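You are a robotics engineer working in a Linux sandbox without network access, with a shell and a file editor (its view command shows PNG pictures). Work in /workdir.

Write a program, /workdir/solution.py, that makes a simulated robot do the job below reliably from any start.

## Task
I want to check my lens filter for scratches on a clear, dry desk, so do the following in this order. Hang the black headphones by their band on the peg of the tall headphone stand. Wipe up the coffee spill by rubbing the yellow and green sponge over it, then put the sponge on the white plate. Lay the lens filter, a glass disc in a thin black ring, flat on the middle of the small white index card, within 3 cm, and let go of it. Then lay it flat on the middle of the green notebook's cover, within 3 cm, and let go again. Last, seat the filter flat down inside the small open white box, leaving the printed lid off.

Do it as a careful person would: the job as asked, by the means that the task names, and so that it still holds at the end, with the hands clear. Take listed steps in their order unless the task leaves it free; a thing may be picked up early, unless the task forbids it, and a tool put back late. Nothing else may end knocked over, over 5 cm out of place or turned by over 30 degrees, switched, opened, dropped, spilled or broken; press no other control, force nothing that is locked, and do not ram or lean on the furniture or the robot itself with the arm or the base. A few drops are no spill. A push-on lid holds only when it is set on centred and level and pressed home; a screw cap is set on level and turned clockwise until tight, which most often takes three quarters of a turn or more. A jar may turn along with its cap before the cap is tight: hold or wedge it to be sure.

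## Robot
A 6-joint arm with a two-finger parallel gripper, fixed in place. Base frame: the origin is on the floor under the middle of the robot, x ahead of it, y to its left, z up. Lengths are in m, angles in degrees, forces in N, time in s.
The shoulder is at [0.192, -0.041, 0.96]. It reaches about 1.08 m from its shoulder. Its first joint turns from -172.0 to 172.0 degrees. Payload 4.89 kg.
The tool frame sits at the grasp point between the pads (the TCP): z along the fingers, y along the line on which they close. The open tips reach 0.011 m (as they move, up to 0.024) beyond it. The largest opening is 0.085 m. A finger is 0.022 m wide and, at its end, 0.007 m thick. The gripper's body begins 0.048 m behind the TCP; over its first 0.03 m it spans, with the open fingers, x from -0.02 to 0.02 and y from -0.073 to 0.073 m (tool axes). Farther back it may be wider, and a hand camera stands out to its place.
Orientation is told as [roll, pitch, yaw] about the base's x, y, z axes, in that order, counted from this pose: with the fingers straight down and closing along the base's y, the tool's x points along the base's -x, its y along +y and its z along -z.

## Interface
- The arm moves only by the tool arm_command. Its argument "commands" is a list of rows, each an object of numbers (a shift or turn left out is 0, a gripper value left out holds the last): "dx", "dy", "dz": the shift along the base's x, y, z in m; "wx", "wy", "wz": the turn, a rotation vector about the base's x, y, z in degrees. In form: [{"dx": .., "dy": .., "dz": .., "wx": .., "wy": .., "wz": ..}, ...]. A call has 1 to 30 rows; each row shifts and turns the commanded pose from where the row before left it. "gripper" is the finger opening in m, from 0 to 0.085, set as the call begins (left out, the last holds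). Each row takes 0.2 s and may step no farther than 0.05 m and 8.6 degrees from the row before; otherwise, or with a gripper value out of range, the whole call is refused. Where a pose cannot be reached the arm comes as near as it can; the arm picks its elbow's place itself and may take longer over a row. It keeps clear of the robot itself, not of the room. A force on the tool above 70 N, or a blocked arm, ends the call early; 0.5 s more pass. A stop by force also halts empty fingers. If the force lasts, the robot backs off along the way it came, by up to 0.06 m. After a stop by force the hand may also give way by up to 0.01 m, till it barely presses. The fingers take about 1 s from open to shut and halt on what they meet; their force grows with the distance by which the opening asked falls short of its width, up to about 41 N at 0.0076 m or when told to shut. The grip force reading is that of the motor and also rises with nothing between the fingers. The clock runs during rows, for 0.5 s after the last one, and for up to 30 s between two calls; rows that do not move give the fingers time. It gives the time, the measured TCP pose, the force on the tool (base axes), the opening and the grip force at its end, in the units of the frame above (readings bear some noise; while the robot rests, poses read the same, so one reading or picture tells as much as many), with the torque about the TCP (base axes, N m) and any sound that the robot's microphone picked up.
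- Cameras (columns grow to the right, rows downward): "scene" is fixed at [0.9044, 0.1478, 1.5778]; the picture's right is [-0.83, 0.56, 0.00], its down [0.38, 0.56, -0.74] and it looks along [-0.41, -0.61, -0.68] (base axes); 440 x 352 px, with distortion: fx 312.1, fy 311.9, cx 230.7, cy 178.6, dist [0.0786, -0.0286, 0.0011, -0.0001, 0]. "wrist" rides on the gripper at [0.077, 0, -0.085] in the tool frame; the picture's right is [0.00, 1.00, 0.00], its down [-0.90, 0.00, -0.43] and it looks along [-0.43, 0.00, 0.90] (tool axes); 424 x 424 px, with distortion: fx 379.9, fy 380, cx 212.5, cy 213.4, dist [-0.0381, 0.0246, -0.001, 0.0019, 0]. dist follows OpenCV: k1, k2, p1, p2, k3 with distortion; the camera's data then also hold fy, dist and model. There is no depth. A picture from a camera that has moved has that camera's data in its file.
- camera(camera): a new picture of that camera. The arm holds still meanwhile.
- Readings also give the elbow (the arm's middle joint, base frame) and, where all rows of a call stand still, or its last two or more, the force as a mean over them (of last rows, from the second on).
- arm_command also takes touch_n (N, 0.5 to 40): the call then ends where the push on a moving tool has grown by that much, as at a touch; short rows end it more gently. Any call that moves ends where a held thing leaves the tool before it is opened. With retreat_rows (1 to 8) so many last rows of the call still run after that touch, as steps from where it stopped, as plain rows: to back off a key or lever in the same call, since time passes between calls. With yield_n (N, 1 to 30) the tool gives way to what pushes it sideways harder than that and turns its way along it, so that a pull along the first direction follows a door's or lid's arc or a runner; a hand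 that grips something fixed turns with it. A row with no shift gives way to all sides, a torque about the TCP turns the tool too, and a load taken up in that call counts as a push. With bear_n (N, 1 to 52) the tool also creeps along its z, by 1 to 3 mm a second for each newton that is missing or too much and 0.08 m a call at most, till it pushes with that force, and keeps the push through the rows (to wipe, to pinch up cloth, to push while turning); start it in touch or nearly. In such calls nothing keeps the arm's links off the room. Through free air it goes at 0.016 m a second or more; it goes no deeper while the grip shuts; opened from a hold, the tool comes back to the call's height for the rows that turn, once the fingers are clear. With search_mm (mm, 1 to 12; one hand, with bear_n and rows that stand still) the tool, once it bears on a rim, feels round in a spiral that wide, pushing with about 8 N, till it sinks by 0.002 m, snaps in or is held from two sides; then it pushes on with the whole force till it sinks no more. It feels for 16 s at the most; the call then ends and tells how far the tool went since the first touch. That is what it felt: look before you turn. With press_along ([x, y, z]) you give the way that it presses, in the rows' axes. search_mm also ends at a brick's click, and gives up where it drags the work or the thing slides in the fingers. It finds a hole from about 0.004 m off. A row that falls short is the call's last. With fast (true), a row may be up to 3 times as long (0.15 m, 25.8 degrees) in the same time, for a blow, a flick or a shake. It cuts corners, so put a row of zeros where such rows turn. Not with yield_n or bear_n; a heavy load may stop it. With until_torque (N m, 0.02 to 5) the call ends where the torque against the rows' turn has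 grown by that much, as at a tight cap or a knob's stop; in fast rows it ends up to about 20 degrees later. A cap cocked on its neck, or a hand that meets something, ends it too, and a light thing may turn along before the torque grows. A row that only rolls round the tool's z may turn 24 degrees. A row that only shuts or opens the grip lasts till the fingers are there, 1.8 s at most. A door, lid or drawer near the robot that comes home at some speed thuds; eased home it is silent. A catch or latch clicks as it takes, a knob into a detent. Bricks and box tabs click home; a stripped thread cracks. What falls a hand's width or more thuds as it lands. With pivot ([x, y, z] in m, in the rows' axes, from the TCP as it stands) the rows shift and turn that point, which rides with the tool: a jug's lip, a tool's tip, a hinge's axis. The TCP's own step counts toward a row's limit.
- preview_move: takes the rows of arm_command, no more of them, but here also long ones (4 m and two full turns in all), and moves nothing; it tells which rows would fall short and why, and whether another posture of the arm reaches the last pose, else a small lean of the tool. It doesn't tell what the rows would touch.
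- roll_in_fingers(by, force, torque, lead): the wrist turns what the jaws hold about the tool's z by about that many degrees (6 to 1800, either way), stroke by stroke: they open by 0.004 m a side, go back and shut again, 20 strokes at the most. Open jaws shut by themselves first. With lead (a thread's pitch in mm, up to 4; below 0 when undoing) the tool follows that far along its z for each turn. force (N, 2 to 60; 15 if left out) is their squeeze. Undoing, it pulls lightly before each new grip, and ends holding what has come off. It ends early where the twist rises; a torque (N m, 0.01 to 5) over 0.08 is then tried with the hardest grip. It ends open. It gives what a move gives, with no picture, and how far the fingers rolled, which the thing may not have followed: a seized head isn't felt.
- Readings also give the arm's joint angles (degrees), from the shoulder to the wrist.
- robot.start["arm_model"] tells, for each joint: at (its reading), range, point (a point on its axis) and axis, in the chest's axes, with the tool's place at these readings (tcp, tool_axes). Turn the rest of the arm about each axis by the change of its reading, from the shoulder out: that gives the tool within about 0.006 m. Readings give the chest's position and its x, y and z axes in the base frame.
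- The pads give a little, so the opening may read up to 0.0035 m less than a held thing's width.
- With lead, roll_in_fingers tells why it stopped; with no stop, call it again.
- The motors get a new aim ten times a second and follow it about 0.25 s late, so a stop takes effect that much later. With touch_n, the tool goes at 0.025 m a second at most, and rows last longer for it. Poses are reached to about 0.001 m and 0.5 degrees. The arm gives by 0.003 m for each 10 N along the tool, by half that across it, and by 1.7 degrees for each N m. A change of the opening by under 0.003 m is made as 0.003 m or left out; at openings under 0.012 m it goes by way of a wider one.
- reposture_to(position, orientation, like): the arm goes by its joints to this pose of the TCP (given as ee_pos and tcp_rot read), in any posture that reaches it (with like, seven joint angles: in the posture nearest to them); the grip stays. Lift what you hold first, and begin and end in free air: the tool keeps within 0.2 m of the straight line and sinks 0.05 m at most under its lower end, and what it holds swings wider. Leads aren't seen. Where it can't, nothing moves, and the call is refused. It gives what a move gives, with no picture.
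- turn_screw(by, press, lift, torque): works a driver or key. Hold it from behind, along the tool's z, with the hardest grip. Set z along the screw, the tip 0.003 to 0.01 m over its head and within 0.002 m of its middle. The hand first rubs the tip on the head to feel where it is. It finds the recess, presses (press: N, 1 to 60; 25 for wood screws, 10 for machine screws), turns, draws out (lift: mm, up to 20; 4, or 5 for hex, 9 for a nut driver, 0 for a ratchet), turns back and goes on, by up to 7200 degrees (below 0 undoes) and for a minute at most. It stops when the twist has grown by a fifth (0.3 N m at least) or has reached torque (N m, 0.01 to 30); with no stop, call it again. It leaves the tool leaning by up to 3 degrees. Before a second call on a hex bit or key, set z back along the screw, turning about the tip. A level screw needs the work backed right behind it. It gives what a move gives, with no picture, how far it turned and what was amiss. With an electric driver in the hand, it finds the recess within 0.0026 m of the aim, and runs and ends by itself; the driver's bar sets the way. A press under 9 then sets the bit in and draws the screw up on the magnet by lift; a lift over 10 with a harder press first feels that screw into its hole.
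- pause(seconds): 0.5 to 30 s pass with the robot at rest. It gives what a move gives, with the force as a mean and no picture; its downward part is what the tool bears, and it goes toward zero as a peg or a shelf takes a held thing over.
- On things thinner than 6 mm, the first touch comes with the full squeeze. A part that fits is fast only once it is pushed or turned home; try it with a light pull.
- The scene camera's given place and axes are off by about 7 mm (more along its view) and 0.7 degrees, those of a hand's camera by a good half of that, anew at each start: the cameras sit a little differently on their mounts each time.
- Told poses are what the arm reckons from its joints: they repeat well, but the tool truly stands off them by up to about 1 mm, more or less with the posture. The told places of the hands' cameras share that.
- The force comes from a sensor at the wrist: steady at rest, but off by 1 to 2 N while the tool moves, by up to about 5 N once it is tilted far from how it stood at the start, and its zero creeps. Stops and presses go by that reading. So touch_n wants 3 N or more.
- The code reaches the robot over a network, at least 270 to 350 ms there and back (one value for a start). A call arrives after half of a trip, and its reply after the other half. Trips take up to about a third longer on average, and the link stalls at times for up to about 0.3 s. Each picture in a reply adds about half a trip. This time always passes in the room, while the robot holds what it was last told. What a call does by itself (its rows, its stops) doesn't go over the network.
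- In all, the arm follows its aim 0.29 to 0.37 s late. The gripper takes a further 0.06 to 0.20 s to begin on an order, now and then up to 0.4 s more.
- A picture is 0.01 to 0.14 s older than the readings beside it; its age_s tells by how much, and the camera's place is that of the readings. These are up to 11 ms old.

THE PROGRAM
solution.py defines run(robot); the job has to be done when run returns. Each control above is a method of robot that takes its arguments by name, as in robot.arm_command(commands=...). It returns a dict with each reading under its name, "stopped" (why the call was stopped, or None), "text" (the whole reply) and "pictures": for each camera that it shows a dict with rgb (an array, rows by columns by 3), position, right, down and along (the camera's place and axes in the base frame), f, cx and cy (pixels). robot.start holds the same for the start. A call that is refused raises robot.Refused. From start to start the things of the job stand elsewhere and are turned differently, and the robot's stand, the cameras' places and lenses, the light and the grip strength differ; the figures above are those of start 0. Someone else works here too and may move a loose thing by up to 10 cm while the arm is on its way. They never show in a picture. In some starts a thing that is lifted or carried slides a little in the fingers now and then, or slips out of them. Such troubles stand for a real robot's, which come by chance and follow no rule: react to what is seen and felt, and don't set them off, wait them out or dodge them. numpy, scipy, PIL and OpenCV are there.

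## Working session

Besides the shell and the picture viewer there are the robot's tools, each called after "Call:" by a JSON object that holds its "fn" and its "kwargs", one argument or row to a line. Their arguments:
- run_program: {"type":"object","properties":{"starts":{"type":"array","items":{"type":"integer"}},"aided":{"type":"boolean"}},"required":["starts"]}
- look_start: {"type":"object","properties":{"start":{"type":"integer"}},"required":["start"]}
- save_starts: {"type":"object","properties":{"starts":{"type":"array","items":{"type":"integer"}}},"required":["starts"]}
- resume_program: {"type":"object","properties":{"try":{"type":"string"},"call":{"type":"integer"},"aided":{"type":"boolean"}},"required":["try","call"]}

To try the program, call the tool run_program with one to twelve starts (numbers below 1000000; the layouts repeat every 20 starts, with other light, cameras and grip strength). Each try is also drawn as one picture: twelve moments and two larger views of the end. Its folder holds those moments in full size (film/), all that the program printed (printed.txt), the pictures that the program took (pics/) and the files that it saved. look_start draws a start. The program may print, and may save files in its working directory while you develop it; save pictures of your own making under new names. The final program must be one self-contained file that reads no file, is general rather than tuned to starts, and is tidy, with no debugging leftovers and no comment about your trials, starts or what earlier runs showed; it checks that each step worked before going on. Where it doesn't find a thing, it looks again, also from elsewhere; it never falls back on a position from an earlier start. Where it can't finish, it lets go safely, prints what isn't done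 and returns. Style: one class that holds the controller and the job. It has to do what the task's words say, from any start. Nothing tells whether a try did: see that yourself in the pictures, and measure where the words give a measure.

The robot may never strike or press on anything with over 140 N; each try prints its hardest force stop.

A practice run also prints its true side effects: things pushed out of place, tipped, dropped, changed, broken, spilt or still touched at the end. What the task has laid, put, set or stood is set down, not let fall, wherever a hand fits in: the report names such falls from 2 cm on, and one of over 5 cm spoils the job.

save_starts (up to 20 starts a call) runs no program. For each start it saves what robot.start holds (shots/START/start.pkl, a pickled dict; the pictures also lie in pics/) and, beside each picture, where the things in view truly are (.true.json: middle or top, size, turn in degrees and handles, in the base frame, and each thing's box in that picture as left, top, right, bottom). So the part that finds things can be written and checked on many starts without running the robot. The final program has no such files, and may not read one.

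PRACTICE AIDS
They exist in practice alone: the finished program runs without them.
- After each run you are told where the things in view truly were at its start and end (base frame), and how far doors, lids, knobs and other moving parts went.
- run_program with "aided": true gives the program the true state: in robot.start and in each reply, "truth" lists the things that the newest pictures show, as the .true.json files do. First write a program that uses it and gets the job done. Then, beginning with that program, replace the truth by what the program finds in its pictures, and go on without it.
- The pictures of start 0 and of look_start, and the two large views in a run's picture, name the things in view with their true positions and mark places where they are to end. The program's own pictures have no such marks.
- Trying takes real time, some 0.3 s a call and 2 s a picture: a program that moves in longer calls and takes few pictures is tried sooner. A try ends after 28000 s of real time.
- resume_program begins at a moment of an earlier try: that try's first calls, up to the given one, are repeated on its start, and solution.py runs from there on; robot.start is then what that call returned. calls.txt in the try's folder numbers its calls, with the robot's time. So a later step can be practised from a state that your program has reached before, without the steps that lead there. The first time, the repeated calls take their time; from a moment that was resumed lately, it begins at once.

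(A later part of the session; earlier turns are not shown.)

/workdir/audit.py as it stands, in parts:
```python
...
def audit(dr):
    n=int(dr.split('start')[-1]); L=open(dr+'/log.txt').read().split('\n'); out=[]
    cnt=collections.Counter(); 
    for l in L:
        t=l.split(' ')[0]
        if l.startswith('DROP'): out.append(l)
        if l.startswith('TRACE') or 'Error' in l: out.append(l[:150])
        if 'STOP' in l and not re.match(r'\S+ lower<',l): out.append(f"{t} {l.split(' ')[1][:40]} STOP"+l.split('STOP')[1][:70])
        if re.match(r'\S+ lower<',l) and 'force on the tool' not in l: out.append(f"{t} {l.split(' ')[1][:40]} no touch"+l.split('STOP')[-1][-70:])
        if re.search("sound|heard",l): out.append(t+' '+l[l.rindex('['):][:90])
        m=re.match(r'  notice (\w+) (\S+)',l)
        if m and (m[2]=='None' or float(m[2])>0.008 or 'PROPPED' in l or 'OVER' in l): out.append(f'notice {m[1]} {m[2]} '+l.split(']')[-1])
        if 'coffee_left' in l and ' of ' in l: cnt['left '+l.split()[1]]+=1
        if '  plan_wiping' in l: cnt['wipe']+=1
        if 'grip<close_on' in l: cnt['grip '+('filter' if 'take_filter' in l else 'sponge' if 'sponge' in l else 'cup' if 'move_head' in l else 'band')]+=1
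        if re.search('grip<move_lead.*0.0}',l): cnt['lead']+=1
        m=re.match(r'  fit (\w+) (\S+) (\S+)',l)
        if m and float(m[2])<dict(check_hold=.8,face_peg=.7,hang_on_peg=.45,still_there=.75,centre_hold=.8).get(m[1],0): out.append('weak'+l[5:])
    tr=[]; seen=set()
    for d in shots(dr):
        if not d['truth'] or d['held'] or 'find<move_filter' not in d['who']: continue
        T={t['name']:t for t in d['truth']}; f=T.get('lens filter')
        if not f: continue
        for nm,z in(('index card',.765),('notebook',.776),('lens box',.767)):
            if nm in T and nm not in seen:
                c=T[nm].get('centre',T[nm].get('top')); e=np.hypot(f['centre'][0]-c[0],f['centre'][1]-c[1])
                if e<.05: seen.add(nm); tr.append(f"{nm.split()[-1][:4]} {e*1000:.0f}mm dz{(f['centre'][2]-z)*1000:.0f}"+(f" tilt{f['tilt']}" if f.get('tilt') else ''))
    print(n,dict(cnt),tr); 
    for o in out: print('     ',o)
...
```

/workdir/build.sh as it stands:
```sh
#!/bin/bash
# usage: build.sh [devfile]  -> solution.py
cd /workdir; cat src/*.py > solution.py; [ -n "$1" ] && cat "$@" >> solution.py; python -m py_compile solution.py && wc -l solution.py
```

Call:
{"fn": "run_program", "kwargs": {
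  "starts": [400,401,402,403,404,405,406,407,408,409,410,411],
  "aided": true
}}

```text
start 400: the program ran to its end; ended at 488 s after 204 calls; force stops 0; side effects: none; picture: runs/035_start400/film.png
truly, at the start (base frame, m): headphones middle [0.219, -0.965, 0.802], turned -135.0 degrees; headphone stand top [0.704, -0.648, 1.036], turned -135.0 degrees; sponge middle [0.743, -0.219, 0.776]; side plate middle [0.842, -0.459, 0.77], turned -135.0 degrees; lens filter middle [0.163, -0.714, 0.763], turned -135.0 degrees; index card middle [0.424, -0.735, 0.761], turned -135.0 degrees; notebook middle [0.46, -0.53, 0.766], turned -135.0 degrees; lens box top [0.276, -0.629, 0.764], turned -135.0 degrees
truly, at the end (base frame, m): headphones middle [0.69, -0.632, 0.94], turned -139.0 degrees; headphone stand top [0.704, -0.648, 1.036], turned -135.0 degrees; sponge middle [0.841, -0.459, 0.782]; side plate middle [0.842, -0.459, 0.77], turned -135.0 degrees; lens filter middle [0.276, -0.629, 0.767], turned -38.0 degrees; index card middle [0.424, -0.735, 0.761], turned -135.0 degrees; notebook middle [0.46, -0.53, 0.766], turned -135.0 degrees; lens box top [0.276, -0.629, 0.764], turned -135.0 degrees; filter box middle [0.276, -0.629, 0.775], turned -135.0 degrees; headphone lead middle [0.364, -0.872, 0.793]; caps lock key middle [0.013, -0.842, 0.788], slid to -0.0 (shut 0.0, open 0.004); shift key middle [-0.005, -0.836, 0.787], slid to -0.0 (shut 0.0, open 0.004); headphone stand middle [0.707, -0.65, 0.901], turned -135.0 degrees; card and stick reader middle [0.632, -0.909, 0.773], turned -135.0 degrees
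truly, parts that move: caps lock key slides from 0 (shut) to 4 (open) mm: -0 at the start, -0 to -0 on the way, -0 at the end; shift key slides from 0 (shut) to 4 (open) mm: -0 at the start, -0 to -0 on the way, -0 at the end; space key slides from 0 (shut) to 4 (open) mm: -0 at the start, -0 to -0 on the way, -0 at the end; curved monitor turns from -8 (shut) to 14 (open) degrees: -0 at the start, -0 to -0 on the way, -0 at the end; escape key slides from 0 (shut) to 4 (open) mm: -0 at the start, -0 to -0 on the way, -0 at the end; function one key slides from 0 (shut) to 4 (open) mm: -0 at the start, -0 to -0 on the way, -0 at the end; function two key slides from 0 (shut) to 4 (open) mm: -0 at the start, -0 to -0 on the way, -0 at the end; backtick key slides from 0 (shut) to 4 (open) mm: -0 at the start, -0 to -0 on the way, -0 at the end
All steps are done.

start 401: the program ran to its end; ended at 408 s after 169 calls; force stops 0; side effects: none; picture: runs/035_start401/film.png
truly, at the start (base frame, m): headphones middle [0.29, -0.824, 0.802], turned -135.0 degrees; headphone stand top [0.775, -0.506, 1.036], turned -135.0 degrees; sponge middle [0.793, -0.045, 0.776]; side plate middle [0.854, -0.313, 0.77], turned -37.0 degrees; lens filter middle [0.31, -0.599, 0.763], turned -82.0 degrees; index card middle [0.495, -0.594, 0.761], turned -135.0 degrees; notebook middle [0.505, -0.336, 0.766], turned -62.0 degrees; lens box top [0.414, -0.523, 0.764], turned 132.0 degrees
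truly, at the end (base frame, m): headphones middle [0.757, -0.488, 0.94], turned -130.0 degrees; headphone stand top [0.775, -0.506, 1.036], turned -135.0 degrees; sponge middle [0.852, -0.315, 0.782]; side plate middle [0.854, -0.313, 0.77], turned -37.0 degrees; lens filter middle [0.414, -0.524, 0.767], turned -67.0 degrees; index card middle [0.495, -0.594, 0.761], turned -134.0 degrees; notebook middle [0.505, -0.336, 0.766], turned -62.0 degrees; lens box top [0.414, -0.523, 0.764], turned 132.0 degrees; filter box middle [0.414, -0.523, 0.775], turned 132.0 degrees; headphone lead middle [0.477, -0.756, 0.789]; shift key middle [0.066, -0.694, 0.787], slid to -0.0 (shut 0.0, open 0.004); headphone stand middle [0.778, -0.509, 0.901], turned -135.0 degrees; card and stick reader middle [0.703, -0.768, 0.773], turned -135.0 degrees
truly, parts that move: microphone turns from -90 (shut) to 90 (open) degrees: -0 at the start, -0 to -0 on the way, -0 at the end; monitor power button slides from 0 (shut) to 2 (open) mm: -0 at the start, -0 to -0 on the way, -0 at the end; shift key slides from 0 (shut) to 4 (open) mm: -0 at the start, -0 to -0 on the way, -0 at the end; space key slides from 0 (shut) to 4 (open) mm: -0 at the start, -0 to -0 on the way, -0 at the end; curved monitor turns from -8 (shut) to 14 (open) degrees: -0 at the start, -0 to -0 on the way, -0 at the end; main mouse button slides from 0 (shut) to 1 (open) mm: -0 at the start, -0 to -0 on the way, -0 at the end; function five key slides from 0 (shut) to 4 (open) mm: -0 at the start, -0 to -0 on the way, -0 at the end; function four key slides from 0 (shut) to 4 (open) mm: -0 at the start, -0 to -0 on the way, -0 at the end
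All steps are done.

start 402: the program ran to its end; ended at 360 s after 154 calls; force stops 0; side effects: none; picture: runs/035_start402/film.png
truly, at the start (base frame, m): headphones middle [0.113, -0.859, 0.802], turned -135.0 degrees; headphone stand top [0.598, -0.542, 1.036], turned -135.0 degrees; sponge middle [0.574, -0.137, 0.776]; side plate middle [0.673, -0.317, 0.77], turned -47.0 degrees; lens filter middle [0.017, -0.642, 0.763], turned 127.0 degrees; index card middle [0.276, -0.59, 0.761], turned 100.0 degrees; notebook middle [0.395, -0.391, 0.766], turned 72.0 degrees; lens box top [0.151, -0.472, 0.764], turned -158.0 degrees
truly, at the end (base frame, m): headphones middle [0.583, -0.526, 0.94], turned -140.0 degrees; headphone stand top [0.598, -0.542, 1.036], turned -135.0 degrees; sponge middle [0.672, -0.315, 0.782]; side plate middle [0.673, -0.317, 0.77], turned -47.0 degrees; lens filter middle [0.152, -0.472, 0.767], turned 9.0 degrees; index card middle [0.276, -0.59, 0.761], turned 100.0 degrees; notebook middle [0.395, -0.391, 0.766], turned 72.0 degrees; lens box top [0.151, -0.472, 0.764], turned -158.0 degrees; filter box middle [0.151, -0.472, 0.775], turned -158.0 degrees; headphone lead middle [0.284, -0.78, 0.791]; backtick key middle [-0.057, -0.751, 0.792], slid to -0.0 (shut 0.0, open 0.004); tab key middle [-0.075, -0.744, 0.79], slid to -0.0 (shut 0.0, open 0.004); caps lock key middle [-0.093, -0.736, 0.788], slid to -0.0 (shut 0.0, open 0.004); control key middle [-0.122, -0.711, 0.785], slid to -0.0 (shut 0.0, open 0.004); shift key middle [-0.111, -0.73, 0.787], slid to -0.0 (shut 0.0, open 0.004)
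truly, parts that move: tab key slides from 0 (shut) to 4 (open) mm: -0 at the start, -0 to -0 on the way, -0 at the end; caps lock key slides from 0 (shut) to 4 (open) mm: -0 at the start, -0 to -0 on the way, -0 at the end; backspace key slides from 0 (shut) to 4 (open) mm: -0 at the start, -0 to -0 on the way, -0 at the end; shift key slides from 0 (shut) to 4 (open) mm: -0 at the start, -0 to -0 on the way, -0 at the end; function four key slides from 0 (shut) to 4 (open) mm: -0 at the start, -0 to -0 on the way, -0 at the end; function five key slides from 0 (shut) to 4 (open) mm: -0 at the start, -0 to -0 on the way, -0 at the end; function three key slides from 0 (shut) to 4 (open) mm: -0 at the start, -0 to -0 on the way, -0 at the end; function six key slides from 0 (shut) to 4 (open) mm: -0 at the start, -0 to -0 on the way, -0 at the end
All steps are done.

start 403: the program ran to its end; ended at 464 s after 195 calls; force stops 0; side effects: none; picture: runs/035_start403/film.png
truly, at the start (base frame, m): headphones middle [0.113, -0.93, 0.802], turned -135.0 degrees; headphone stand top [0.598, -0.612, 1.036], turned -135.0 degrees; sponge middle [0.709, -0.138, 0.776]; side plate middle [0.709, -0.438, 0.77], turned 145.0 degrees; lens filter middle [0.084, -0.684, 0.763], turned 118.0 degrees; index card middle [0.318, -0.7, 0.761], turned -135.0 degrees; notebook middle [0.384, -0.517, 0.766], turned 138.0 degrees; lens box top [0.224, -0.636, 0.764], turned -123.0 degrees
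truly, at the end (base frame, m): headphones middle [0.578, -0.591, 0.939], turned -138.0 degrees; sponge middle [0.71, -0.441, 0.782]; side plate middle [0.709, -0.438, 0.77], turned 145.0 degrees; lens filter middle [0.223, -0.635, 0.767], turned -142.0 degrees; index card middle [0.319, -0.7, 0.761], turned -135.0 degrees; notebook middle [0.384, -0.517, 0.766], turned 138.0 degrees; lens box top [0.224, -0.636, 0.764], turned -123.0 degrees; filter box middle [0.224, -0.636, 0.775], turned -123.0 degrees; headphone lead middle [0.303, -0.85, 0.797]; memory stick middle [0.493, -0.78, 0.764], turned -123.0 degrees; memory stick middle [0.529, -0.743, 0.764], turned -148.0 degrees; headphone stand middle [0.601, -0.615, 0.901], turned -135.0 degrees; escape key middle [-0.037, -0.834, 0.795], slid to -0.0 (shut 0.0, open 0.004); backtick key middle [-0.057, -0.821, 0.792], slid to -0.0 (shut 0.0, open 0.004); function one key middle [-0.05, -0.854, 0.795], slid to -0.0 (shut 0.0, open 0.004); tab key middle [-0.075, -0.815, 0.79], slid to -0.0 (shut 0.0, open 0.004)
truly, parts that move: escape key slides from 0 (shut) to 4 (open) mm: -0 at the start, -0 to -0 on the way, -0 at the end; function one key slides from 0 (shut) to 4 (open) mm: -0 at the start, -0 to -0 on the way, -0 at the end; curved monitor turns from -8 (shut) to 14 (open) degrees: -0 at the start, -0 to -0 on the way, -0 at the end; function two key slides from 0 (shut) to 4 (open) mm: -0 at the start, -0 to -0 on the way, -0 at the end; backtick key slides from 0 (shut) to 4 (open) mm: -0 at the start, -0 to -0 on the way, -0 at the end; one key slides from 0 (shut) to 4 (open) mm: -0 at the start, -0 to -0 on the way, -0 at the end; two key slides from 0 (shut) to 4 (open) mm: -0 at the start, -0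 to -0 on the way, -0 at the end; tab key slides from 0 (shut) to 4 (open) mm: -0 at the start, -0 to -0 on the way, -0 at the end
All steps are done.

start 404: the program ran to its end; ended at 418 s after 165 calls; force stops 0; side effects: none; picture: runs/035_start404/film.png
truly, at the start (base frame, m): headphones middle [0.149, -0.824, 0.802], turned -135.0 degrees; headphone stand top [0.634, -0.506, 1.036], turned -135.0 degrees; sponge middle [0.598, -0.032, 0.776]; side plate middle [0.771, -0.318, 0.77], turned -135.0 degrees; lens filter middle [0.033, -0.63, 0.763], turned -58.0 degrees; index card middle [0.309, -0.532, 0.761], turned -126.0 degrees; notebook middle [0.418, -0.343, 0.766], turned -30.0 degrees; lens box top [0.187, -0.478, 0.764], turned 27.0 degrees
truly, at the end (base frame, m): headphones middle [0.62, -0.492, 0.94], turned -140.0 degrees; headphone stand top [0.634, -0.506, 1.036], turned -135.0 degrees; lens filter middle [0.188, -0.478, 0.767], turned 0.0 degrees; index card middle [0.309, -0.533, 0.761], turned -126.0 degrees; notebook middle [0.418, -0.343, 0.766], turned -30.0 degrees; lens box top [0.187, -0.478, 0.764], turned 27.0 degrees; filter box middle [0.187, -0.478, 0.775], turned 27.0 degrees; headphone lead middle [0.319, -0.746, 0.79]; escape key middle [-0.002, -0.728, 0.795], slid to -0.0 (shut 0.0, open 0.004); backtick key middle [-0.022, -0.715, 0.792], slid to -0.0 (shut 0.0, open 0.004); tab key middle [-0.04, -0.709, 0.79], slid to -0.0 (shut 0.0, open 0.004); function one key middle [-0.015, -0.748, 0.795], slid to -0.0 (shut 0.0, open 0.004); one key middle [-0.032, -0.731, 0.792], slid to -0.0 (shut 0.0, open 0.004); caps lock key middle [-0.057, -0.701, 0.788], slid to -0.0 (shut 0.0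, open 0.004); shift key middle [-0.076, -0.694, 0.787], slid to -0.0 (shut 0.0, open 0.004); q key middle [-0.053, -0.729, 0.79], slid to -0.0 (shut 0.0, open 0.004)
truly, parts that move: function five key slides from 0 (shut) to 4 (open) mm: -0 at the start, -0 to -0 on the way, -0 at the end; function four key slides from 0 (shut) to 4 (open) mm: -0 at the start, -0 to -0 on the way, -0 at the end; function six key slides from 0 (shut) to 4 (open) mm: -0 at the start, -0 to -0 on the way, -0 at the end; function three key slides from 0 (shut) to 4 (open) mm: -0 at the start, -0 to -0 on the way, -0 at the end; function two key slides from 0 (shut) to 4 (open) mm: -0 at the start, -0 to -0 on the way, -0 at the end; function seven key slides from 0 (shut) to 4 (open) mm: -0 at the start, -0 to -0 on the way, -0 at the end; curved monitor turns from -8 (shut) to 14 (open) degrees: -0 at the start, -0 to -0 on the way, -0 at the end; escape key slides from 0 (shut) to 4 (open) mm: -0 at the start, -0 to -0 on the way, -0 at the end
All steps are done.

start 405: the program ran to its end; ended at 452 s after 184 calls; force stops 0; side effects: none; picture: runs/035_start405/film.png
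truly, at the start (base frame, m): headphones middle [0.29, -0.895, 0.802], turned -135.0 degrees; headphone stand top [0.775, -0.577, 1.036], turned -135.0 degrees; sponge middle [0.839, -0.027, 0.776]; side plate middle [0.912, -0.389, 0.77], turned -135.0 degrees; lens filter middle [0.218, -0.655, 0.763], turned -15.0 degrees; index card middle [0.477, -0.646, 0.761], turned -85.0 degrees; notebook middle [0.554, -0.513, 0.766], turned -134.0 degrees; lens box top [0.335, -0.514, 0.764], turned -8.0 degrees
truly, at the end (base frame, m): headphones middle [0.758, -0.56, 0.94], turned -139.0 degrees; headphone stand top [0.775, -0.577, 1.036], turned -135.0 degrees; sponge middle [0.913, -0.39, 0.782]; side plate middle [0.912, -0.389, 0.77], turned -135.0 degrees; lens filter middle [0.335, -0.514, 0.767], turned -2.0 degrees; index card middle [0.477, -0.646, 0.761], turned -85.0 degrees; notebook middle [0.554, -0.513, 0.766], turned -134.0 degrees; lens box top [0.335, -0.514, 0.764], turned -8.0 degrees; filter box middle [0.335, -0.514, 0.775], turned -8.0 degrees; headphone lead middle [0.472, -0.811, 0.799]; tab key middle [0.101, -0.78, 0.79], slid to -0.0 (shut 0.0, open 0.004); caps lock key middle [0.084, -0.771, 0.788], slid to -0.0 (shut 0.0, open 0.004); memory stick middle [0.67, -0.744, 0.764], turned -123.0 degrees; memory stick middle [0.706, -0.708, 0.764], turned -148.0 degrees
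truly, parts that move: tab key slides from 0 (shut) to 4 (open) mm: -0 at the start, -0 to -0 on the way, -0 at the end; caps lock key slides from 0 (shut) to 4 (open) mm: -0 at the start, -0 to -0 on the way, -0 at the end; shift key slides from 0 (shut) to 4 (open) mm: -0 at the start, -0 to -0 on the way, -0 at the end; space key slides from 0 (shut) to 4 (open) mm: -0 at the start, -0 to -0 on the way, -0 at the end; curved monitor turns from -8 (shut) to 14 (open) degrees: -0 at the start, -0 to -0 on the way, -0 at the end; escape key slides from 0 (shut) to 4 (open) mm: -0 at the start, -0 to -0 on the way, -0 at the end; function one key slides from 0 (shut) to 4 (open) mm: -0 at the start, -0 to -0 on the way, -0 at the end; function two key slides from 0 (shut) to 4 (open) mm: -0 at the start, -0 to -0 on the way, -0 at the end
All steps are done.

start 406: the program ran to its end; ended at 490 s after 202 calls; force stops 0; side effects: none; picture: runs/035_start406/film.png
truly, at the start (base frame, m): headphones middle [0.149, -0.895, 0.802], turned -135.0 degrees; headphone stand top [0.634, -0.577, 1.036], turned -135.0 degrees; sponge middle [0.737, -0.124, 0.776]; side plate middle [0.738, -0.387, 0.77], turned 141.0 degrees; lens filter middle [0.088, -0.618, 0.763], turned 30.0 degrees; index card middle [0.333, -0.685, 0.761], turned -79.0 degrees; notebook middle [0.335, -0.438, 0.766], turned -134.0 degrees; lens box top [0.214, -0.542, 0.764], turned 66.0 degrees; microphone middle [-0.304, -0.762, 1.199], turned to -0.0 degrees (shut -90.0, open 90.0)
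truly, at the end (base frame, m): headphones middle [0.614, -0.556, 0.94], turned -138.0 degrees; headphone stand top [0.634, -0.577, 1.036], turned -135.0 degrees; sponge middle [0.74, -0.389, 0.782]; side plate middle [0.738, -0.387, 0.77], turned 141.0 degrees; lens filter middle [0.214, -0.542, 0.767], turned 150.0 degrees; index card middle [0.333, -0.684, 0.761], turned -79.0 degrees; notebook middle [0.335, -0.438, 0.766], turned -134.0 degrees; lens box top [0.214, -0.542, 0.764], turned 66.0 degrees; filter box middle [0.214, -0.542, 0.775], turned 66.0 degrees; headphone lead middle [0.33, -0.826, 0.789]; memory stick middle [0.528, -0.745, 0.764], turned -123.0 degrees; escape key middle [-0.002, -0.799, 0.795], slid to -0.0 (shut 0.0, open 0.004); memory stick middle [0.565, -0.708, 0.764], turned -148.0 degrees; backtick key middle [-0.022, -0.786, 0.792], slid to -0.0 (shut 0.0, open 0.004); tab key middle [-0.04, -0.78, 0.79], slid to -0.0 (shut 0.0, open 0.004); headphone stand middle [0.637, -0.58, 0.901], turned -135.0 degrees
truly, parts that move: microphone turns from -90 (shut) to 90 (open) degrees: -0 at the start, -0 to -0 on the way, -0 at the end; escape key slides from 0 (shut) to 4 (open) mm: -0 at the start, -0 to -0 on the way, -0 at the end; function one key slides from 0 (shut) to 4 (open) mm: -0 at the start, -0 to -0 on the way, -0 at the end; function two key slides from 0 (shut) to 4 (open) mm: -0 at the start, -0 to -0 on the way, -0 at the end; function three key slides from 0 (shut) to 4 (open) mm: -0 at the start, -0 to -0 on the way, -0 at the end; function four key slides from 0 (shut) to 4 (open) mm: -0 at the start, -0 to -0 on the way, -0 at the end; backtick key slides from 0 (shut) to 4 (open) mm: -0 at the start, -0 to -0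 on the way, -0 at the end; one key slides from 0 (shut) to 4 (open) mm: -0 at the start, -0 to -0 on the way, -0 at the end
All steps are done.

start 407: the program ran to its end; ended at 399 s after 166 calls; force stops 0; side effects: none; picture: runs/035_start407/film.png
truly, at the start (base frame, m): headphones middle [0.184, -0.859, 0.802], turned -135.0 degrees; headphone stand top [0.669, -0.542, 1.036], turned -135.0 degrees; sponge middle [0.639, -0.054, 0.776]; side plate middle [0.782, -0.383, 0.77], turned 130.0 degrees; lens filter middle [0.155, -0.602, 0.763], turned -43.0 degrees; index card middle [0.369, -0.642, 0.761], turned 118.0 degrees; notebook middle [0.504, -0.45, 0.766], turned -61.0 degrees; lens box top [0.291, -0.495, 0.764], turned -51.0 degrees
truly, at the end (base frame, m): headphones middle [0.654, -0.526, 0.94], turned -139.0 degrees; headphone stand top [0.669, -0.542, 1.036], turned -135.0 degrees; sponge middle [0.781, -0.381, 0.782]; side plate middle [0.782, -0.383, 0.77], turned 130.0 degrees; lens filter middle [0.291, -0.494, 0.767], turned -49.0 degrees; index card middle [0.369, -0.642, 0.761], turned 118.0 degrees; notebook middle [0.504, -0.45, 0.766], turned -61.0 degrees; lens box top [0.291, -0.495, 0.764], turned -51.0 degrees; filter box middle [0.291, -0.495, 0.775], turned -51.0 degrees; headphone lead middle [0.323, -0.767, 0.792]; shift key middle [-0.041, -0.73, 0.787], slid to -0.0 (shut 0.0, open 0.004); memory stick middle [0.563, -0.709, 0.764], turned -123.0 degrees; memory stick middle [0.6, -0.673, 0.764], turned -148.0 degrees; headphone stand middle [0.672, -0.544, 0.901], turned -135.0 degrees
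truly, parts that move: microphone turns from -90 (shut) to 90 (open) degrees: -0 at the start, -0 to -0 on the way, -0 at the end; shift key slides from 0 (shut) to 4 (open) mm: -0 at the start, -0 to -0 on the way, -0 at the end; space key slides from 0 (shut) to 4 (open) mm: -0 at the start, -0 to -0 on the way, -0 at the end; curved monitor turns from -8 (shut) to 14 (open) degrees: -0 at the start, -0 to -0 on the way, -0 at the end; function four key slides from 0 (shut) to 4 (open) mm: -0 at the start, -0 to -0 on the way, -0 at the end; function five key slides from 0 (shut) to 4 (open) mm: -0 at the start, -0 to -0 on the way, -0 at the end; function three key slides from 0 (shut) to 4 (open) mm: -0 at the start, -0 to -0 on the way, -0 at the end; function six key slides from 0 (shut) to 4 (open) mm: -0 at the start, -0 to -0 on the way, -0 at the end
All steps are done.

start 408: the program ran to its end; ended at 413 s after 170 calls; force stops 0; side effects: none; picture: runs/035_start408/film.png
truly, at the start (base frame, m): headphones middle [0.255, -0.789, 0.802], turned -135.0 degrees; headphone stand top [0.74, -0.471, 1.036], turned -135.0 degrees; sponge middle [0.904, -0.006, 0.776]; side plate middle [0.881, -0.319, 0.77], turned 47.0 degrees; lens filter middle [0.166, -0.548, 0.763], turned -165.0 degrees; index card middle [0.369, -0.59, 0.761], turned 136.0 degrees; notebook middle [0.516, -0.377, 0.766], turned 58.0 degrees; lens box top [0.293, -0.39, 0.764], turned 40.0 degrees; filter box middle [0.293, -0.39, 0.775], turned 40.0 degrees; control key middle [0.02, -0.64, 0.785], slid to -0.0 (shut 0.0, open 0.004); caps lock key middle [0.049, -0.665, 0.788], slid to -0.0 (shut 0.0, open 0.004); backtick key middle [0.084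, -0.68, 0.792], slid to -0.0 (shut 0.0, open 0.004); tab key middle [0.066, -0.673, 0.79], slid to -0.0 (shut 0.0, open 0.004); shift key middle [0.03, -0.659, 0.787], slid to -0.0 (shut 0.0, open 0.004); escape key middle [0.104, -0.693, 0.795], slid to -0.0 (shut 0.0, open 0.004); one key middle [0.074, -0.696, 0.792], slid to -0.0 (shut 0.0, open 0.004)
truly, at the end (base frame, m): headphones middle [0.723, -0.453, 0.94], turned -139.0 degrees; headphone stand top [0.74, -0.471, 1.036], turned -135.0 degrees; sponge middle [0.883, -0.319, 0.782]; side plate middle [0.881, -0.319, 0.77], turned 47.0 degrees; lens filter middle [0.293, -0.39, 0.767], turned 149.0 degrees; index card middle [0.37, -0.589, 0.761], turned 136.0 degrees; notebook middle [0.516, -0.377, 0.766], turned 58.0 degrees; lens box top [0.293, -0.39, 0.764], turned 40.0 degrees; filter box middle [0.293, -0.39, 0.775], turned 40.0 degrees; backtick key middle [0.084, -0.68, 0.792], slid to -0.0 (shut 0.0, open 0.004); escape key middle [0.104, -0.693, 0.795], slid to -0.0 (shut 0.0, open 0.004); tab key middle [0.066, -0.673, 0.79], slid to -0.0 (shut 0.0, open 0.004); caps lock key middle [0.049, -0.665, 0.788], slid to -0.0 (shut 0.0, open 0.004); control key middle [0.02, -0.64, 0.785], slid to -0.0 (shut 0.0, open 0.004); headphone lead middle [0.423, -0.712, 0.79]; shift key middle [0.03, -0.659, 0.787], slid to -0.0 (shut 0.0, open 0.004)
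truly, parts that move: control key slides from 0 (shut) to 4 (open) mm: -0 at the start, -0 to -0 on the way, -0 at the end; caps lock key slides from 0 (shut) to 4 (open) mm: -0 at the start, -0 to -0 on the way, -0 at the end; backtick key slides from 0 (shut) to 4 (open) mm: -0 at the start, -0 to -0 on the way, -0 at the end; tab key slides from 0 (shut) to 4 (open) mm: -0 at the start, -0 to -0 on the way, -0 at the end; shift key slides from 0 (shut) to 4 (open) mm: -0 at the start, -0 to -0 on the way, -0 at the end; escape key slides from 0 (shut) to 4 (open) mm: -0 at the start, -0 to -0 on the way, -0 at the end; one key slides from 0 (shut) to 4 (open) mm: -0 at the start, -0 to -0 on the way, -0 at the end; function three key slides from 0 (shut) to 4 (open) mm: -0 at the start, -0 to -0 on the way, -0 at the end
All steps are done.

start 409: the program ran to its end; ended at 386 s after 157 calls; force stops 0; side effects: none; picture: runs/035_start409/film.png
truly, at the start (base frame, m): headphones middle [0.286, -0.779, 0.803], turned 131.0 degrees; headphone stand top [0.669, -0.542, 1.036], turned -135.0 degrees; sponge middle [0.651, -0.097, 0.776]; side plate middle [0.77, -0.341, 0.77], turned 133.0 degrees; lens filter middle [0.138, -0.581, 0.763], turned -63.0 degrees; index card middle [0.389, -0.629, 0.761], turned -135.0 degrees; notebook middle [0.506, -0.399, 0.766], turned 59.0 degrees; lens box top [0.209, -0.496, 0.764], turned 148.0 degrees; filter box middle [0.209, -0.496, 0.775], turned 148.0 degrees
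truly, at the end (base frame, m): headphones middle [0.648, -0.52, 0.94], turned -137.0 degrees; headphone stand top [0.669, -0.542, 1.036], turned -135.0 degrees; sponge middle [0.769, -0.342, 0.782]; side plate middle [0.77, -0.341, 0.77], turned 133.0 degrees; lens filter middle [0.209, -0.496, 0.767], turned -41.0 degrees; index card middle [0.389, -0.629, 0.761], turned -135.0 degrees; notebook middle [0.506, -0.399, 0.766], turned 59.0 degrees; lens box top [0.209, -0.496, 0.764], turned 148.0 degrees; filter box middle [0.209, -0.496, 0.775], turned 148.0 degrees; escape key middle [0.034, -0.763, 0.795], slid to -0.0 (shut 0.0, open 0.004); backtick key middle [0.014, -0.751, 0.792], slid to -0.0 (shut 0.0, open 0.004); tab key middle [-0.005, -0.744, 0.79], slid to -0.0 (shut 0.0, open 0.004); caps lock key middle [-0.022, -0.736, 0.788], slid to -0.0 (shut 0.0, open 0.004); headphone lead middle [0.365, -0.878, 0.793]; space key middle [-0.116, -0.811, 0.785], slid to -0.0 (shut 0.0, open 0.004)
truly, parts that move: escape key slides from 0 (shut) to 4 (open) mm: -0 at the start, -0 to -0 on the way, -0 at the end; backtick key slides from 0 (shut) to 4 (open) mm: -0 at the start, -0 to -0 on the way, -0 at the end; tab key slides from 0 (shut) to 4 (open) mm: -0 at the start, -0 to -0 on the way, -0 at the end; caps lock key slides from 0 (shut) to 4 (open) mm: -0 at the start, -0 to -0 on the way, -0 at the end; shift key slides from 0 (shut) to 4 (open) mm: -0 at the start, -0 to -0 on the way, -0 at the end; curved monitor turns from -8 (shut) to 14 (open) degrees: -0 at the start, -0 to -0 on the way, -0 at the end; monitor swivel turns from -15 (shut) to 15 (open) degrees: 0 at the start, 0 to 0 on the way, 0 at the end; space key slides from 0 (shut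) to 4 (open) mm: -0 at the start, -0 to -0 on the way, -0 at the end
All steps are done.

start 410: the program ran to its end; ended at 391 s after 164 calls; force stops 0; side effects: none; picture: runs/035_start410/film.png
truly, at the start (base frame, m): headphones middle [0.148, -0.753, 0.802], turned -135.0 degrees; headphone stand top [0.634, -0.436, 1.036], turned -135.0 degrees; sponge middle [0.688, 0.062, 0.776]; side plate middle [0.717, -0.212, 0.77], turned 142.0 degrees; lens filter middle [0.069, -0.486, 0.763], turned -66.0 degrees; index card middle [0.292, -0.534, 0.761], turned -167.0 degrees; notebook middle [0.408, -0.282, 0.766], turned -164.0 degrees; lens box top [0.192, -0.383, 0.764], turned 101.0 degrees; headphone stand middle [0.636, -0.438, 0.901], turned -135.0 degrees
truly, at the end (base frame, m): headphones middle [0.617, -0.417, 0.939], turned -139.0 degrees; headphone stand top [0.634, -0.436, 1.036], turned -135.0 degrees; sponge middle [0.719, -0.213, 0.782]; side plate middle [0.717, -0.212, 0.77], turned 142.0 degrees; lens filter middle [0.192, -0.383, 0.767], turned -120.0 degrees; index card middle [0.292, -0.534, 0.761], turned -167.0 degrees; notebook middle [0.408, -0.282, 0.766], turned -164.0 degrees; lens box top [0.192, -0.383, 0.764], turned 101.0 degrees; filter box middle [0.192, -0.383, 0.775], turned 101.0 degrees; escape key middle [-0.002, -0.657, 0.795], slid to -0.0 (shut 0.0, open 0.004); backtick key middle [-0.022, -0.644, 0.792], slid to -0.0 (shut 0.0, open 0.004); tab key middle [-0.04, -0.638, 0.79], slid to -0.0 (shut 0.0, open 0.004); caps lock key middle [-0.057, -0.63, 0.788], slid to -0.0 (shut 0.0, open 0.004); control key middle [-0.087, -0.605, 0.785], slid to -0.0 (shut 0.0, open 0.004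); one key middle [-0.032, -0.66, 0.792], slid to -0.0 (shut 0.0, open 0.004); headphone lead middle [0.32, -0.672, 0.794]
truly, parts that move: function four key slides from 0 (shut) to 4 (open) mm: -0 at the start, -0 to -0 on the way, -0 at the end; function three key slides from 0 (shut) to 4 (open) mm: -0 at the start, -0 to -0 on the way, -0 at the end; function two key slides from 0 (shut) to 4 (open) mm: -0 at the start, -0 to -0 on the way, -0 at the end; function one key slides from 0 (shut) to 4 (open) mm: -0 at the start, -0 to -0 on the way, -0 at the end; escape key slides from 0 (shut) to 4 (open) mm: -0 at the start, -0 to -0 on the way, -0 at the end; function five key slides from 0 (shut) to 4 (open) mm: -0 at the start, -0 to -0 on the way, -0 at the end; function six key slides from 0 (shut) to 4 (open) mm: -0 at the start, -0 to -0 on the way, -0 at the end; function seven key slides from 0 (shut) to 4 (open) mm: -0 at the start, -0 to -0 on the way, -0 at the end
All steps are done.

start 411: the program ran to its end; ended at 531 s after 227 calls; force stops 0; side effects: none; picture: runs/035_start411/film.png
truly, at the start (base frame, m): headphones middle [0.149, -0.824, 0.802], turned -135.0 degrees; headphone stand top [0.634, -0.506, 1.036], turned -135.0 degrees; sponge middle [0.657, -0.008, 0.776]; side plate middle [0.738, -0.336, 0.77], turned 133.0 degrees; lens filter middle [0.04, -0.615, 0.763], turned 54.0 degrees; index card middle [0.354, -0.594, 0.761], turned -135.0 degrees; notebook middle [0.457, -0.399, 0.766], turned 110.0 degrees; lens box top [0.233, -0.549, 0.764], turned 89.0 degrees
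truly, at the end (base frame, m): headphones middle [0.611, -0.484, 0.94], turned -139.0 degrees; headphone stand top [0.634, -0.506, 1.036], turned -135.0 degrees; side plate middle [0.738, -0.336, 0.77], turned 133.0 degrees; lens filter middle [0.233, -0.55, 0.767], turned 171.0 degrees; index card middle [0.355, -0.593, 0.761], turned -134.0 degrees; notebook middle [0.457, -0.399, 0.766], turned 110.0 degrees; lens box top [0.233, -0.549, 0.764], turned 89.0 degrees; filter box middle [0.233, -0.549, 0.775], turned 89.0 degrees; headphone lead middle [0.32, -0.739, 0.796]; memory stick middle [0.528, -0.674, 0.764], turned -123.0 degrees; escape key middle [-0.002, -0.728, 0.795], slid to -0.0 (shut 0.0, open 0.004); backtick key middle [-0.022, -0.715, 0.792], slid to -0.0 (shut 0.0, open 0.004); headphone stand middle [0.636, -0.509, 0.901], turned -135.0 degrees; function one key middle [-0.015, -0.748, 0.795], slid to -0.0 (shut 0.0, open 0.004); tab key middle [-0.04, -0.709, 0.79], slid to -0.0 (shut 0.0, open 0.004); one key middle [-0.032, -0.731, 0.792], slid to -0.0 (shut 0.0, open 0.004)
truly, parts that move: function three key slides from 0 (shut) to 4 (open) mm: -0 at the start, -0 to -0 on the way, -0 at the end; function two key slides from 0 (shut) to 4 (open) mm: -0 at the start, -0 to -0 on the way, -0 at the end; function one key slides from 0 (shut) to 4 (open) mm: -0 at the start, -0 to -0 on the way, -0 at the end; escape key slides from 0 (shut) to 4 (open) mm: -0 at the start, -0 to -0 on the way, -0 at the end; two key slides from 0 (shut) to 4 (open) mm: -0 at the start, -0 to -0 on the way, -0 at the end; one key slides from 0 (shut) to 4 (open) mm: -0 at the start, -0 to -0 on the way, -0 at the end; function five key slides from 0 (shut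) to 4 (open) mm: -0 at the start, -0 to -0 on the way, -0 at the end; function four key slides from 0 (shut) to 4 (open) mm: -0 at the start, -0 to -0 on the way, -0 at the end
All steps are done.
```

```bash
cd /workdir && ./build.sh && python audit.py 035
```

```text
1733 solution.py
400 {'grip cup': 1, 'grip band': 1, 'grip sponge': 1, 'wipe': 1, 'left 0': 1, 'lead': 1, 'grip filter': 3} []
      weak still_there 0.0 0.0 shift [0. 0. 0.] turn [0. 0. 0.] plate lay_sponge
      weak still_there 0.21 1.0 shift [-2.4  0.1  0. ] turn [ 0.   0.  -0.1] filter close_on
      notice filter 0.0565  0  
401 {'grip band': 1, 'grip sponge': 1, 'wipe': 1, 'left 0': 1, 'lead': 1, 'grip filter': 3} []
402 {'grip band': 1, 'grip sponge': 1, 'wipe': 1, 'left 0': 1, 'grip filter': 3} []
      weak still_there 0.73 0.55 shift [ 1.5 -0.8  0. ] turn [ 0.   0.  -1.5] sponge close_on
403 {'grip cup': 1, 'grip band': 1, 'grip sponge': 1, 'wipe': 1, 'left 0': 1, 'lead': 1, 'grip filter': 3} []
      weak still_there 0.0 0.0 shift [0. 0. 0.] turn [0. 0. 0.] plate lay_sponge
      notice filter 0.0538  -2 PROPPED 5 
      notice filter 0.0013  -3 PROPPED 5 
404 {'grip band': 1, 'grip sponge': 1, 'wipe': 2, 'left 0': 1, 'grip filter': 3} []
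405 {'grip cup': 1, 'grip band': 1, 'grip sponge': 1, 'wipe': 1, 'left 0': 1, 'lead': 1, 'grip filter': 3} []
      weak still_there 0.0 0.0 shift [0. 0. 0.] turn [0. 0. 0.] plate lay_sponge
406 {'grip cup': 1, 'grip band': 1, 'grip sponge': 1, 'wipe': 1, 'left 0': 1, 'lead': 1, 'grip filter': 3} []
      weak still_there 0.0 0.0 shift [0. 0. 0.] turn [0. 0. 0.] plate lay_sponge
      weak still_there 0.23 1.0 shift [-1.2 -3.8  0. ] turn [ 0.  0. -0.] filter close_on
      notice filter 0.0596  0  
407 {'grip band': 1, 'grip sponge': 1, 'wipe': 1, 'left 0': 1, 'lead': 1, 'grip filter': 3} []
      weak still_there 0.0 0.0 shift [0. 0. 0.] turn [0. 0. 0.] plate lay_sponge
408 {'grip band': 1, 'grip sponge': 1, 'wipe': 1, 'left 0': 1, 'grip filter': 3} []
      weak still_there 0.0 0.0 shift [0. 0. 0.] turn [0. 0. 0.] plate lay_sponge
      notice filter 0.0632  0  
409 {'grip band': 1, 'grip sponge': 1, 'wipe': 1, 'left 0': 1, 'grip filter': 3} []
      weak still_there 0.66 0.55 shift [-1.5 -0.5  0. ] turn [0.  0.  0.8] sponge close_on
410 {'grip band': 1, 'grip sponge': 1, 'wipe': 2, 'left 0': 1, 'grip filter': 3} []
      weak still_there 0.0 0.0 shift [0. 0. 0.] turn [0. 0. 0.] plate lay_sponge
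411 {'grip band': 1, 'grip sponge': 1, 'wipe': 2, 'left 0': 1, 'grip filter': 5} []
      notice plate None  1  
      weak still_there 0.0 0.0 shift [0. 0. 0.] turn [0. 0. 0.] plate lay_sponge
      330.2 travel<lay_filter<move_filter<<lambda><w STOP stopped in row 21: the held thing left the tool; the commanded pose i
      notice filter 0.0132  81  
      382.7 lower<lay_filter<move_filter<<lambda> no touch held thing left the tool; the commanded pose is now the measured one 
```

View /workdir/runs/035_start411/film.png

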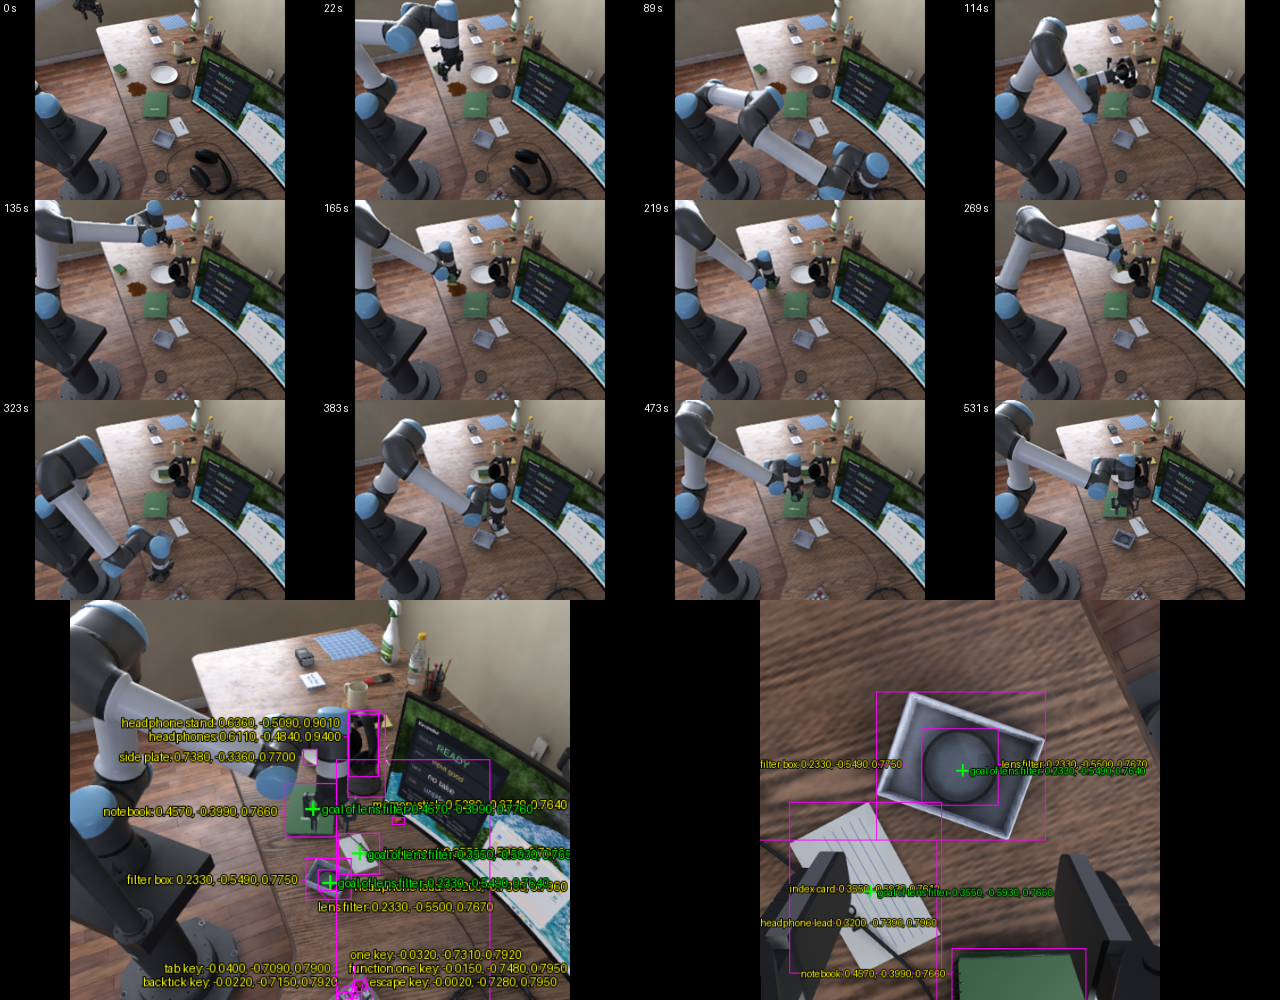

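```bash
cd /workdir && sed -i "s/'find<move_filter' not in d\['who'\]/'filter_lies_on' not in d['who']/" audit.py && python audit.py 035 | grep -E '^[0-9]'; grep -n -B3 -A25 "held thing left" runs/035_start411/log.txt | cut -c1-200 | head -90
```

```text
400 {'grip cup': 1, 'grip band': 1, 'grip sponge': 1, 'wipe': 1, 'left 0': 1, 'lead': 1, 'grip filter': 3} ['card 1mm dz1', 'note 4mm dz0', 'box 0mm dz0']
401 {'grip band': 1, 'grip sponge': 1, 'wipe': 1, 'left 0': 1, 'lead': 1, 'grip filter': 3} ['card 1mm dz1', 'note 2mm dz0', 'box 1mm dz0']
402 {'grip band': 1, 'grip sponge': 1, 'wipe': 1, 'left 0': 1, 'grip filter': 3} ['card 2mm dz1', 'note 4mm dz0', 'box 1mm dz0']
403 {'grip cup': 1, 'grip band': 1, 'grip sponge': 1, 'wipe': 1, 'left 0': 1, 'lead': 1, 'grip filter': 3} ['card 2mm dz1', 'note 4mm dz0', 'box 1mm dz0']
404 {'grip band': 1, 'grip sponge': 1, 'wipe': 2, 'left 0': 1, 'grip filter': 3} ['card 0mm dz1', 'note 2mm dz0', 'box 1mm dz0']
405 {'grip cup': 1, 'grip band': 1, 'grip sponge': 1, 'wipe': 1, 'left 0': 1, 'lead': 1, 'grip filter': 3} ['card 0mm dz1', 'note 1mm dz0', 'box 0mm dz0']
406 {'grip cup': 1, 'grip band': 1, 'grip sponge': 1, 'wipe': 1, 'left 0': 1, 'lead': 1, 'grip filter': 3} ['card 4mm dz1', 'note 4mm dz0', 'box 0mm dz0']
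407 {'grip band': 1, 'grip sponge': 1, 'wipe': 1, 'left 0': 1, 'lead': 1, 'grip filter': 3} ['card 0mm dz1', 'note 3mm dz0', 'box 1mm dz0']
408 {'grip band': 1, 'grip sponge': 1, 'wipe': 1, 'left 0': 1, 'grip filter': 3} ['card 1mm dz1', 'note 4mm dz0', 'box 0mm dz0']
409 {'grip band': 1, 'grip sponge': 1, 'wipe': 1, 'left 0': 1, 'grip filter': 3} ['card 1mm dz1', 'note 4mm dz0', 'box 0mm dz0']
410 {'grip band': 1, 'grip sponge': 1, 'wipe': 2, 'left 0': 1, 'grip filter': 3} ['card 1mm dz1', 'note 3mm dz0', 'box 0mm dz0']
411 {'grip band': 1, 'grip sponge': 1, 'wipe': 2, 'left 0': 1, 'grip filter': 5} ['card 20mm dz1', 'note 5mm dz0', 'box 1mm dz0']
142-  fit still_there 1.0 1.0 shift [ 0. -0.  0.] turn [ 0.  0. -0.] filter close_on
143-322.9 grip<close_on<take_filter<move_filter<<lambda><work 4 {'gripper': 0.055} p [ 0.0398 -0.6155  0.7799] F [0.5, -0.4, -0.3] gap 0.0583 19.9 q [-104   34  104  138   90   21]  
144-325.1 take_filter<move_filter<<lambda><work 6  p [ 0.0397 -0.6155  0.8251] F [0.6, -0.1, -1.3] gap 0.0583 20.3 q [-104   29  102  132   90   21]  
145:330.2 travel<lay_filter<move_filter<<lambda><work 21  p [ 0.344  -0.5763  0.8318] F [0.6, 0.6, -0.2] gap 0.054 0.1 q [-75  31  97 129  90 -31] STOP stopped in row 21: the held thing left the tool;
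146-334.5 travel<look_at<find<free_place_on 16  p [ 0.3151 -0.6132  0.9553] F [1.6, 0.2, -0.5] gap 0.054 0.1 q [-86  27  83 103  70  65]  
147-337.0 grip<look_at<find<free_place_on<move_filter 4 {'gripper': 0.085} p [ 0.3151 -0.6132  0.9553] F [1.6, -0.2, -0.8] gap 0.0848 0.0 q [-86  27  83 103  70  65]  
148-PIC 38 look_at<find<free_place_on<move_filter<<lambda>
149-  notice card 0.0012 [ 0.3546 -0.5933  0.761 ] 46  
150-341.9 travel<look_at<find<free_place_on 1  p [ 0.3164 -0.6126  0.9542] F [1.5, 0.1, -0.7] gap 0.0848 0.1 q [-85  27  83 103  71  66]  
151-PIC 39 look_at<find<free_place_on<move_filter<<lambda>
152-  notice card 0.0001 [ 0.3547 -0.5933  0.761 ] 46  
153-346.7 travel<look_at<find<free_place_on 1  p [ 0.3173 -0.6123  0.9544] F [0.8, 0.2, -1.0] gap 0.0848 0.1 q [-85  27  83 102  71  66]  
154-PIC 40 look_at<find<free_place_on<move_filter<<lambda>
155-  notice card 0.0003 [ 0.3547 -0.5936  0.761 ] 46  
156-351.4 travel<look_at<find<free_place_on 1  p [ 0.3165 -0.6127  0.9544] F [1.1, 0.3, -0.2] gap 0.0848 0.0 q [-86  27  83 102  71  66]  
157-PIC 41 look_at<find<free_place_on<move_filter<<lambda>
158-  notice card 0.0002 [ 0.3549 -0.5937  0.761 ] 46  
159-353.1 travel<look_at<find<find_filter 1  p [ 0.3065 -0.5948  0.936 ] F [1.5, -0.2, -0.1] gap 0.0848 0.0 q [-86  25  89 107  71  65]  
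160-PIC 42 look_at<find<find_filter<move_filter<<lambda>
161-356.3 travel<look_at<find<find_filter 8  p [ 0.2191 -0.6163  0.8834] F [1.4, 0.4, 0.5] gap 0.0848 0.0 q [-104   35   90   93   45   77]  
162-PIC 43 look_at<find<find_filter<move_filter<<lambda>
163-  notice filter 0.0132 [ 0.3525 -0.5664  0.7622] 81  
164-  notice card 0.0002 [ 0.3549 -0.5936  0.761 ] 46  
165-362.6 travel<line_up<take_filter<move_filter<<lambda> 24 {'gripper': 0.085} p [ 0.3535 -0.5662  0.8849] F [-0.7, 0.3, -0.7] gap 0.0848 0.0 q [-74  27  95 122  90 -35]  
166-PIC 44 line_up<take_filter<move_filter<<lambda><work<run
167-  notice filter 0.0004 [ 0.3528 -0.5667  0.7622] 80  
168-365.1 grip<take_filter<move_filter<<lambda><work<run 4 {'gripper': 0.075} p [ 0.3536 -0.5661  0.8853] F [-0.6, 0.5, -0.2] gap 0.0749 0.2 q [-74  27  95 122  90 -35]  
169-366.5 reach_filter<take_filter<move_filter<<lambda><work 2  p [ 0.3528 -0.5661  0.8315] F [0.5, 0.3, 0.2] gap 0.0749 0.0 q [-74  31  98 129  89 -34]  
170-369.2 reach_filter<take_filter<move_filter<<lambda><work 5 {'touch_n': 5} p [ 0.3527 -0.5668  0.7889] F [0.9, 0.2, 0.4] gap 0.0749 0.1 q [-74  35  99 134  90 -34]  
--
179-  fit still_there 1.0 0.54 shift [ 0.  -0.3  0. ] turn [0.  0.  0.1] card lay_filter
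180-  fit centre_hold 1.0 0.69 shift [-0.1  0.2  0. ] turn [0. 0. 0.]  lay_filter
181-380.3 lay_filter<move_filter<<lambda><work<run 1  p [ 0.3377 -0.5841  0.8279] F [0.5, -0.1, 0.0] gap 0.0589 20.9 q [-76  32  96 129  90 -33]  
182:382.7 lower<lay_filter<move_filter<<lambda> 14 {'touch_n': 3.0} p [ 0.338  -0.5836  0.7973] F [0.1, -0.4, 0.0] gap 0.054 0.1 q [-76  35  97 133  90 -33] STOP stopped in row 8: the held thing left 
183-384.9 lay_filter<move_filter<<lambda><work 6  p [ 0.3379 -0.5832  0.8379] F [0.4, 0.4, -0.6] gap 0.054 0.0 q [-76  31  96 128  90 -33]  
184-389.2 travel<look_at<find<free_place_on 16  p [ 0.3176 -0.6125  0.9546] F [0.9, 0.6, -0.6] gap 0.054 0.0 q [-85  27  83 102  70  66]  
185-391.6 grip<look_at<find<free_place_on<move_filter 4 {'gripper': 0.085} p [ 0.3176 -0.6126  0.9545] F [0.9, 0.6, -0.8] gap 0.0851 0.1 q [-85  27  83 102  70  66]  
186-PIC 47 look_at<find<free_place_on<move_filter<<lambda>
187-  notice card 0.0006 [ 0.3546 -0.5936  0.761 ] 46  
188-393.4 travel<look_at<find<free_place_on 1  p [ 0.3166 -0.613   0.9545] F [1.3, 0.3, -0.4] gap 0.0851 0.0 q [-85  27  83 103  71  66]  
189-PIC 48 look_at<find<free_place_on<move_filter<<lambda>
190-  notice card 0.0003 [ 0.3548 -0.5933  0.761 ] 46  
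191-395.3 travel<look_at<find<free_place_on 1  p [ 0.3164 -0.612   0.9546] F [1.1, -0.1, -0.3] gap 0.0851 0.0 q [-85  27  83 103  71  66]  
192-PIC 49 look_at<find<free_place_on<move_filter<<lambda>
193-  notice card 0.0002 [ 0.3546 -0.5935  0.761 ] 46  
194-397.1 travel<look_at<find<free_place_on 1  p [ 0.3167 -0.6132  0.9544] F [1.4, 0.2, -0.5] gap 0.0851 0.0 q [-86  27  83 102  70  66]  
195-PIC 50 look_at<find<free_place_on<move_filter<<lambda>
196-  notice card 0.0002 [ 0.3548 -0.5935  0.761 ] 46  
197-399.8 travel<look_at<find<find_filter 1  p [ 0.3008 -0.6016  0.9342] F [1.5, 0.5, -0.1] gap 0.0851 0.1 q [-87  26  88 106  71  66]  
198-PIC 51 look_at<find<find_filter<move_filter<<lambda>
199-403.9 travel<look_at<find<find_filter 8  p [ 0.2133 -0.6238  0.8851] F [1.8, 0.0, 0.0] gap 0.0851 0.0 q [-104   35   88   92   44   77]  
200-PIC 52 look_at<find<find_filter<move_filter<<lambda>
201-  notice filter 0.0064 [ 0.3423 -0.5794  0.7622] 76  
202-  notice card 0.0002 [ 0.355  -0.5934  0.761 ] 46  
203-410.0 travel<line_up<take_filter<move_filter<<lambda> 23 {'gripper': 0.085} p [ 0.3427 -0.5802  0.887 ] F [0.0, 0.0, -0.7] gap 0.0851 0.1 q [-76  27  94 122  89 -31]  
204-PIC 53 line_up<take_filter<move_filter<<lambda><work<run
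205-  notice filter 0.0009 [ 0.3425 -0.5799  0.7622] 76  
206-412.7 grip<take_filter<move_filter<<lambda><work<run 4 {'gripper': 0.075} p [ 0.3427 -0.5802  0.8869] F [-0.2, -0.2, -0.5] gap 0.0752 0.0 q [-76  27  94 122  89 -32]  
207-414.1 reach_filter<take_filter<move_filter<<lambda><work 2  p [ 0.3423 -0.5797  0.8319] F [0.8, 0.5, 0.3] gap 0.0752 0.1 q [-76  32  96 128  89 -32]  
```

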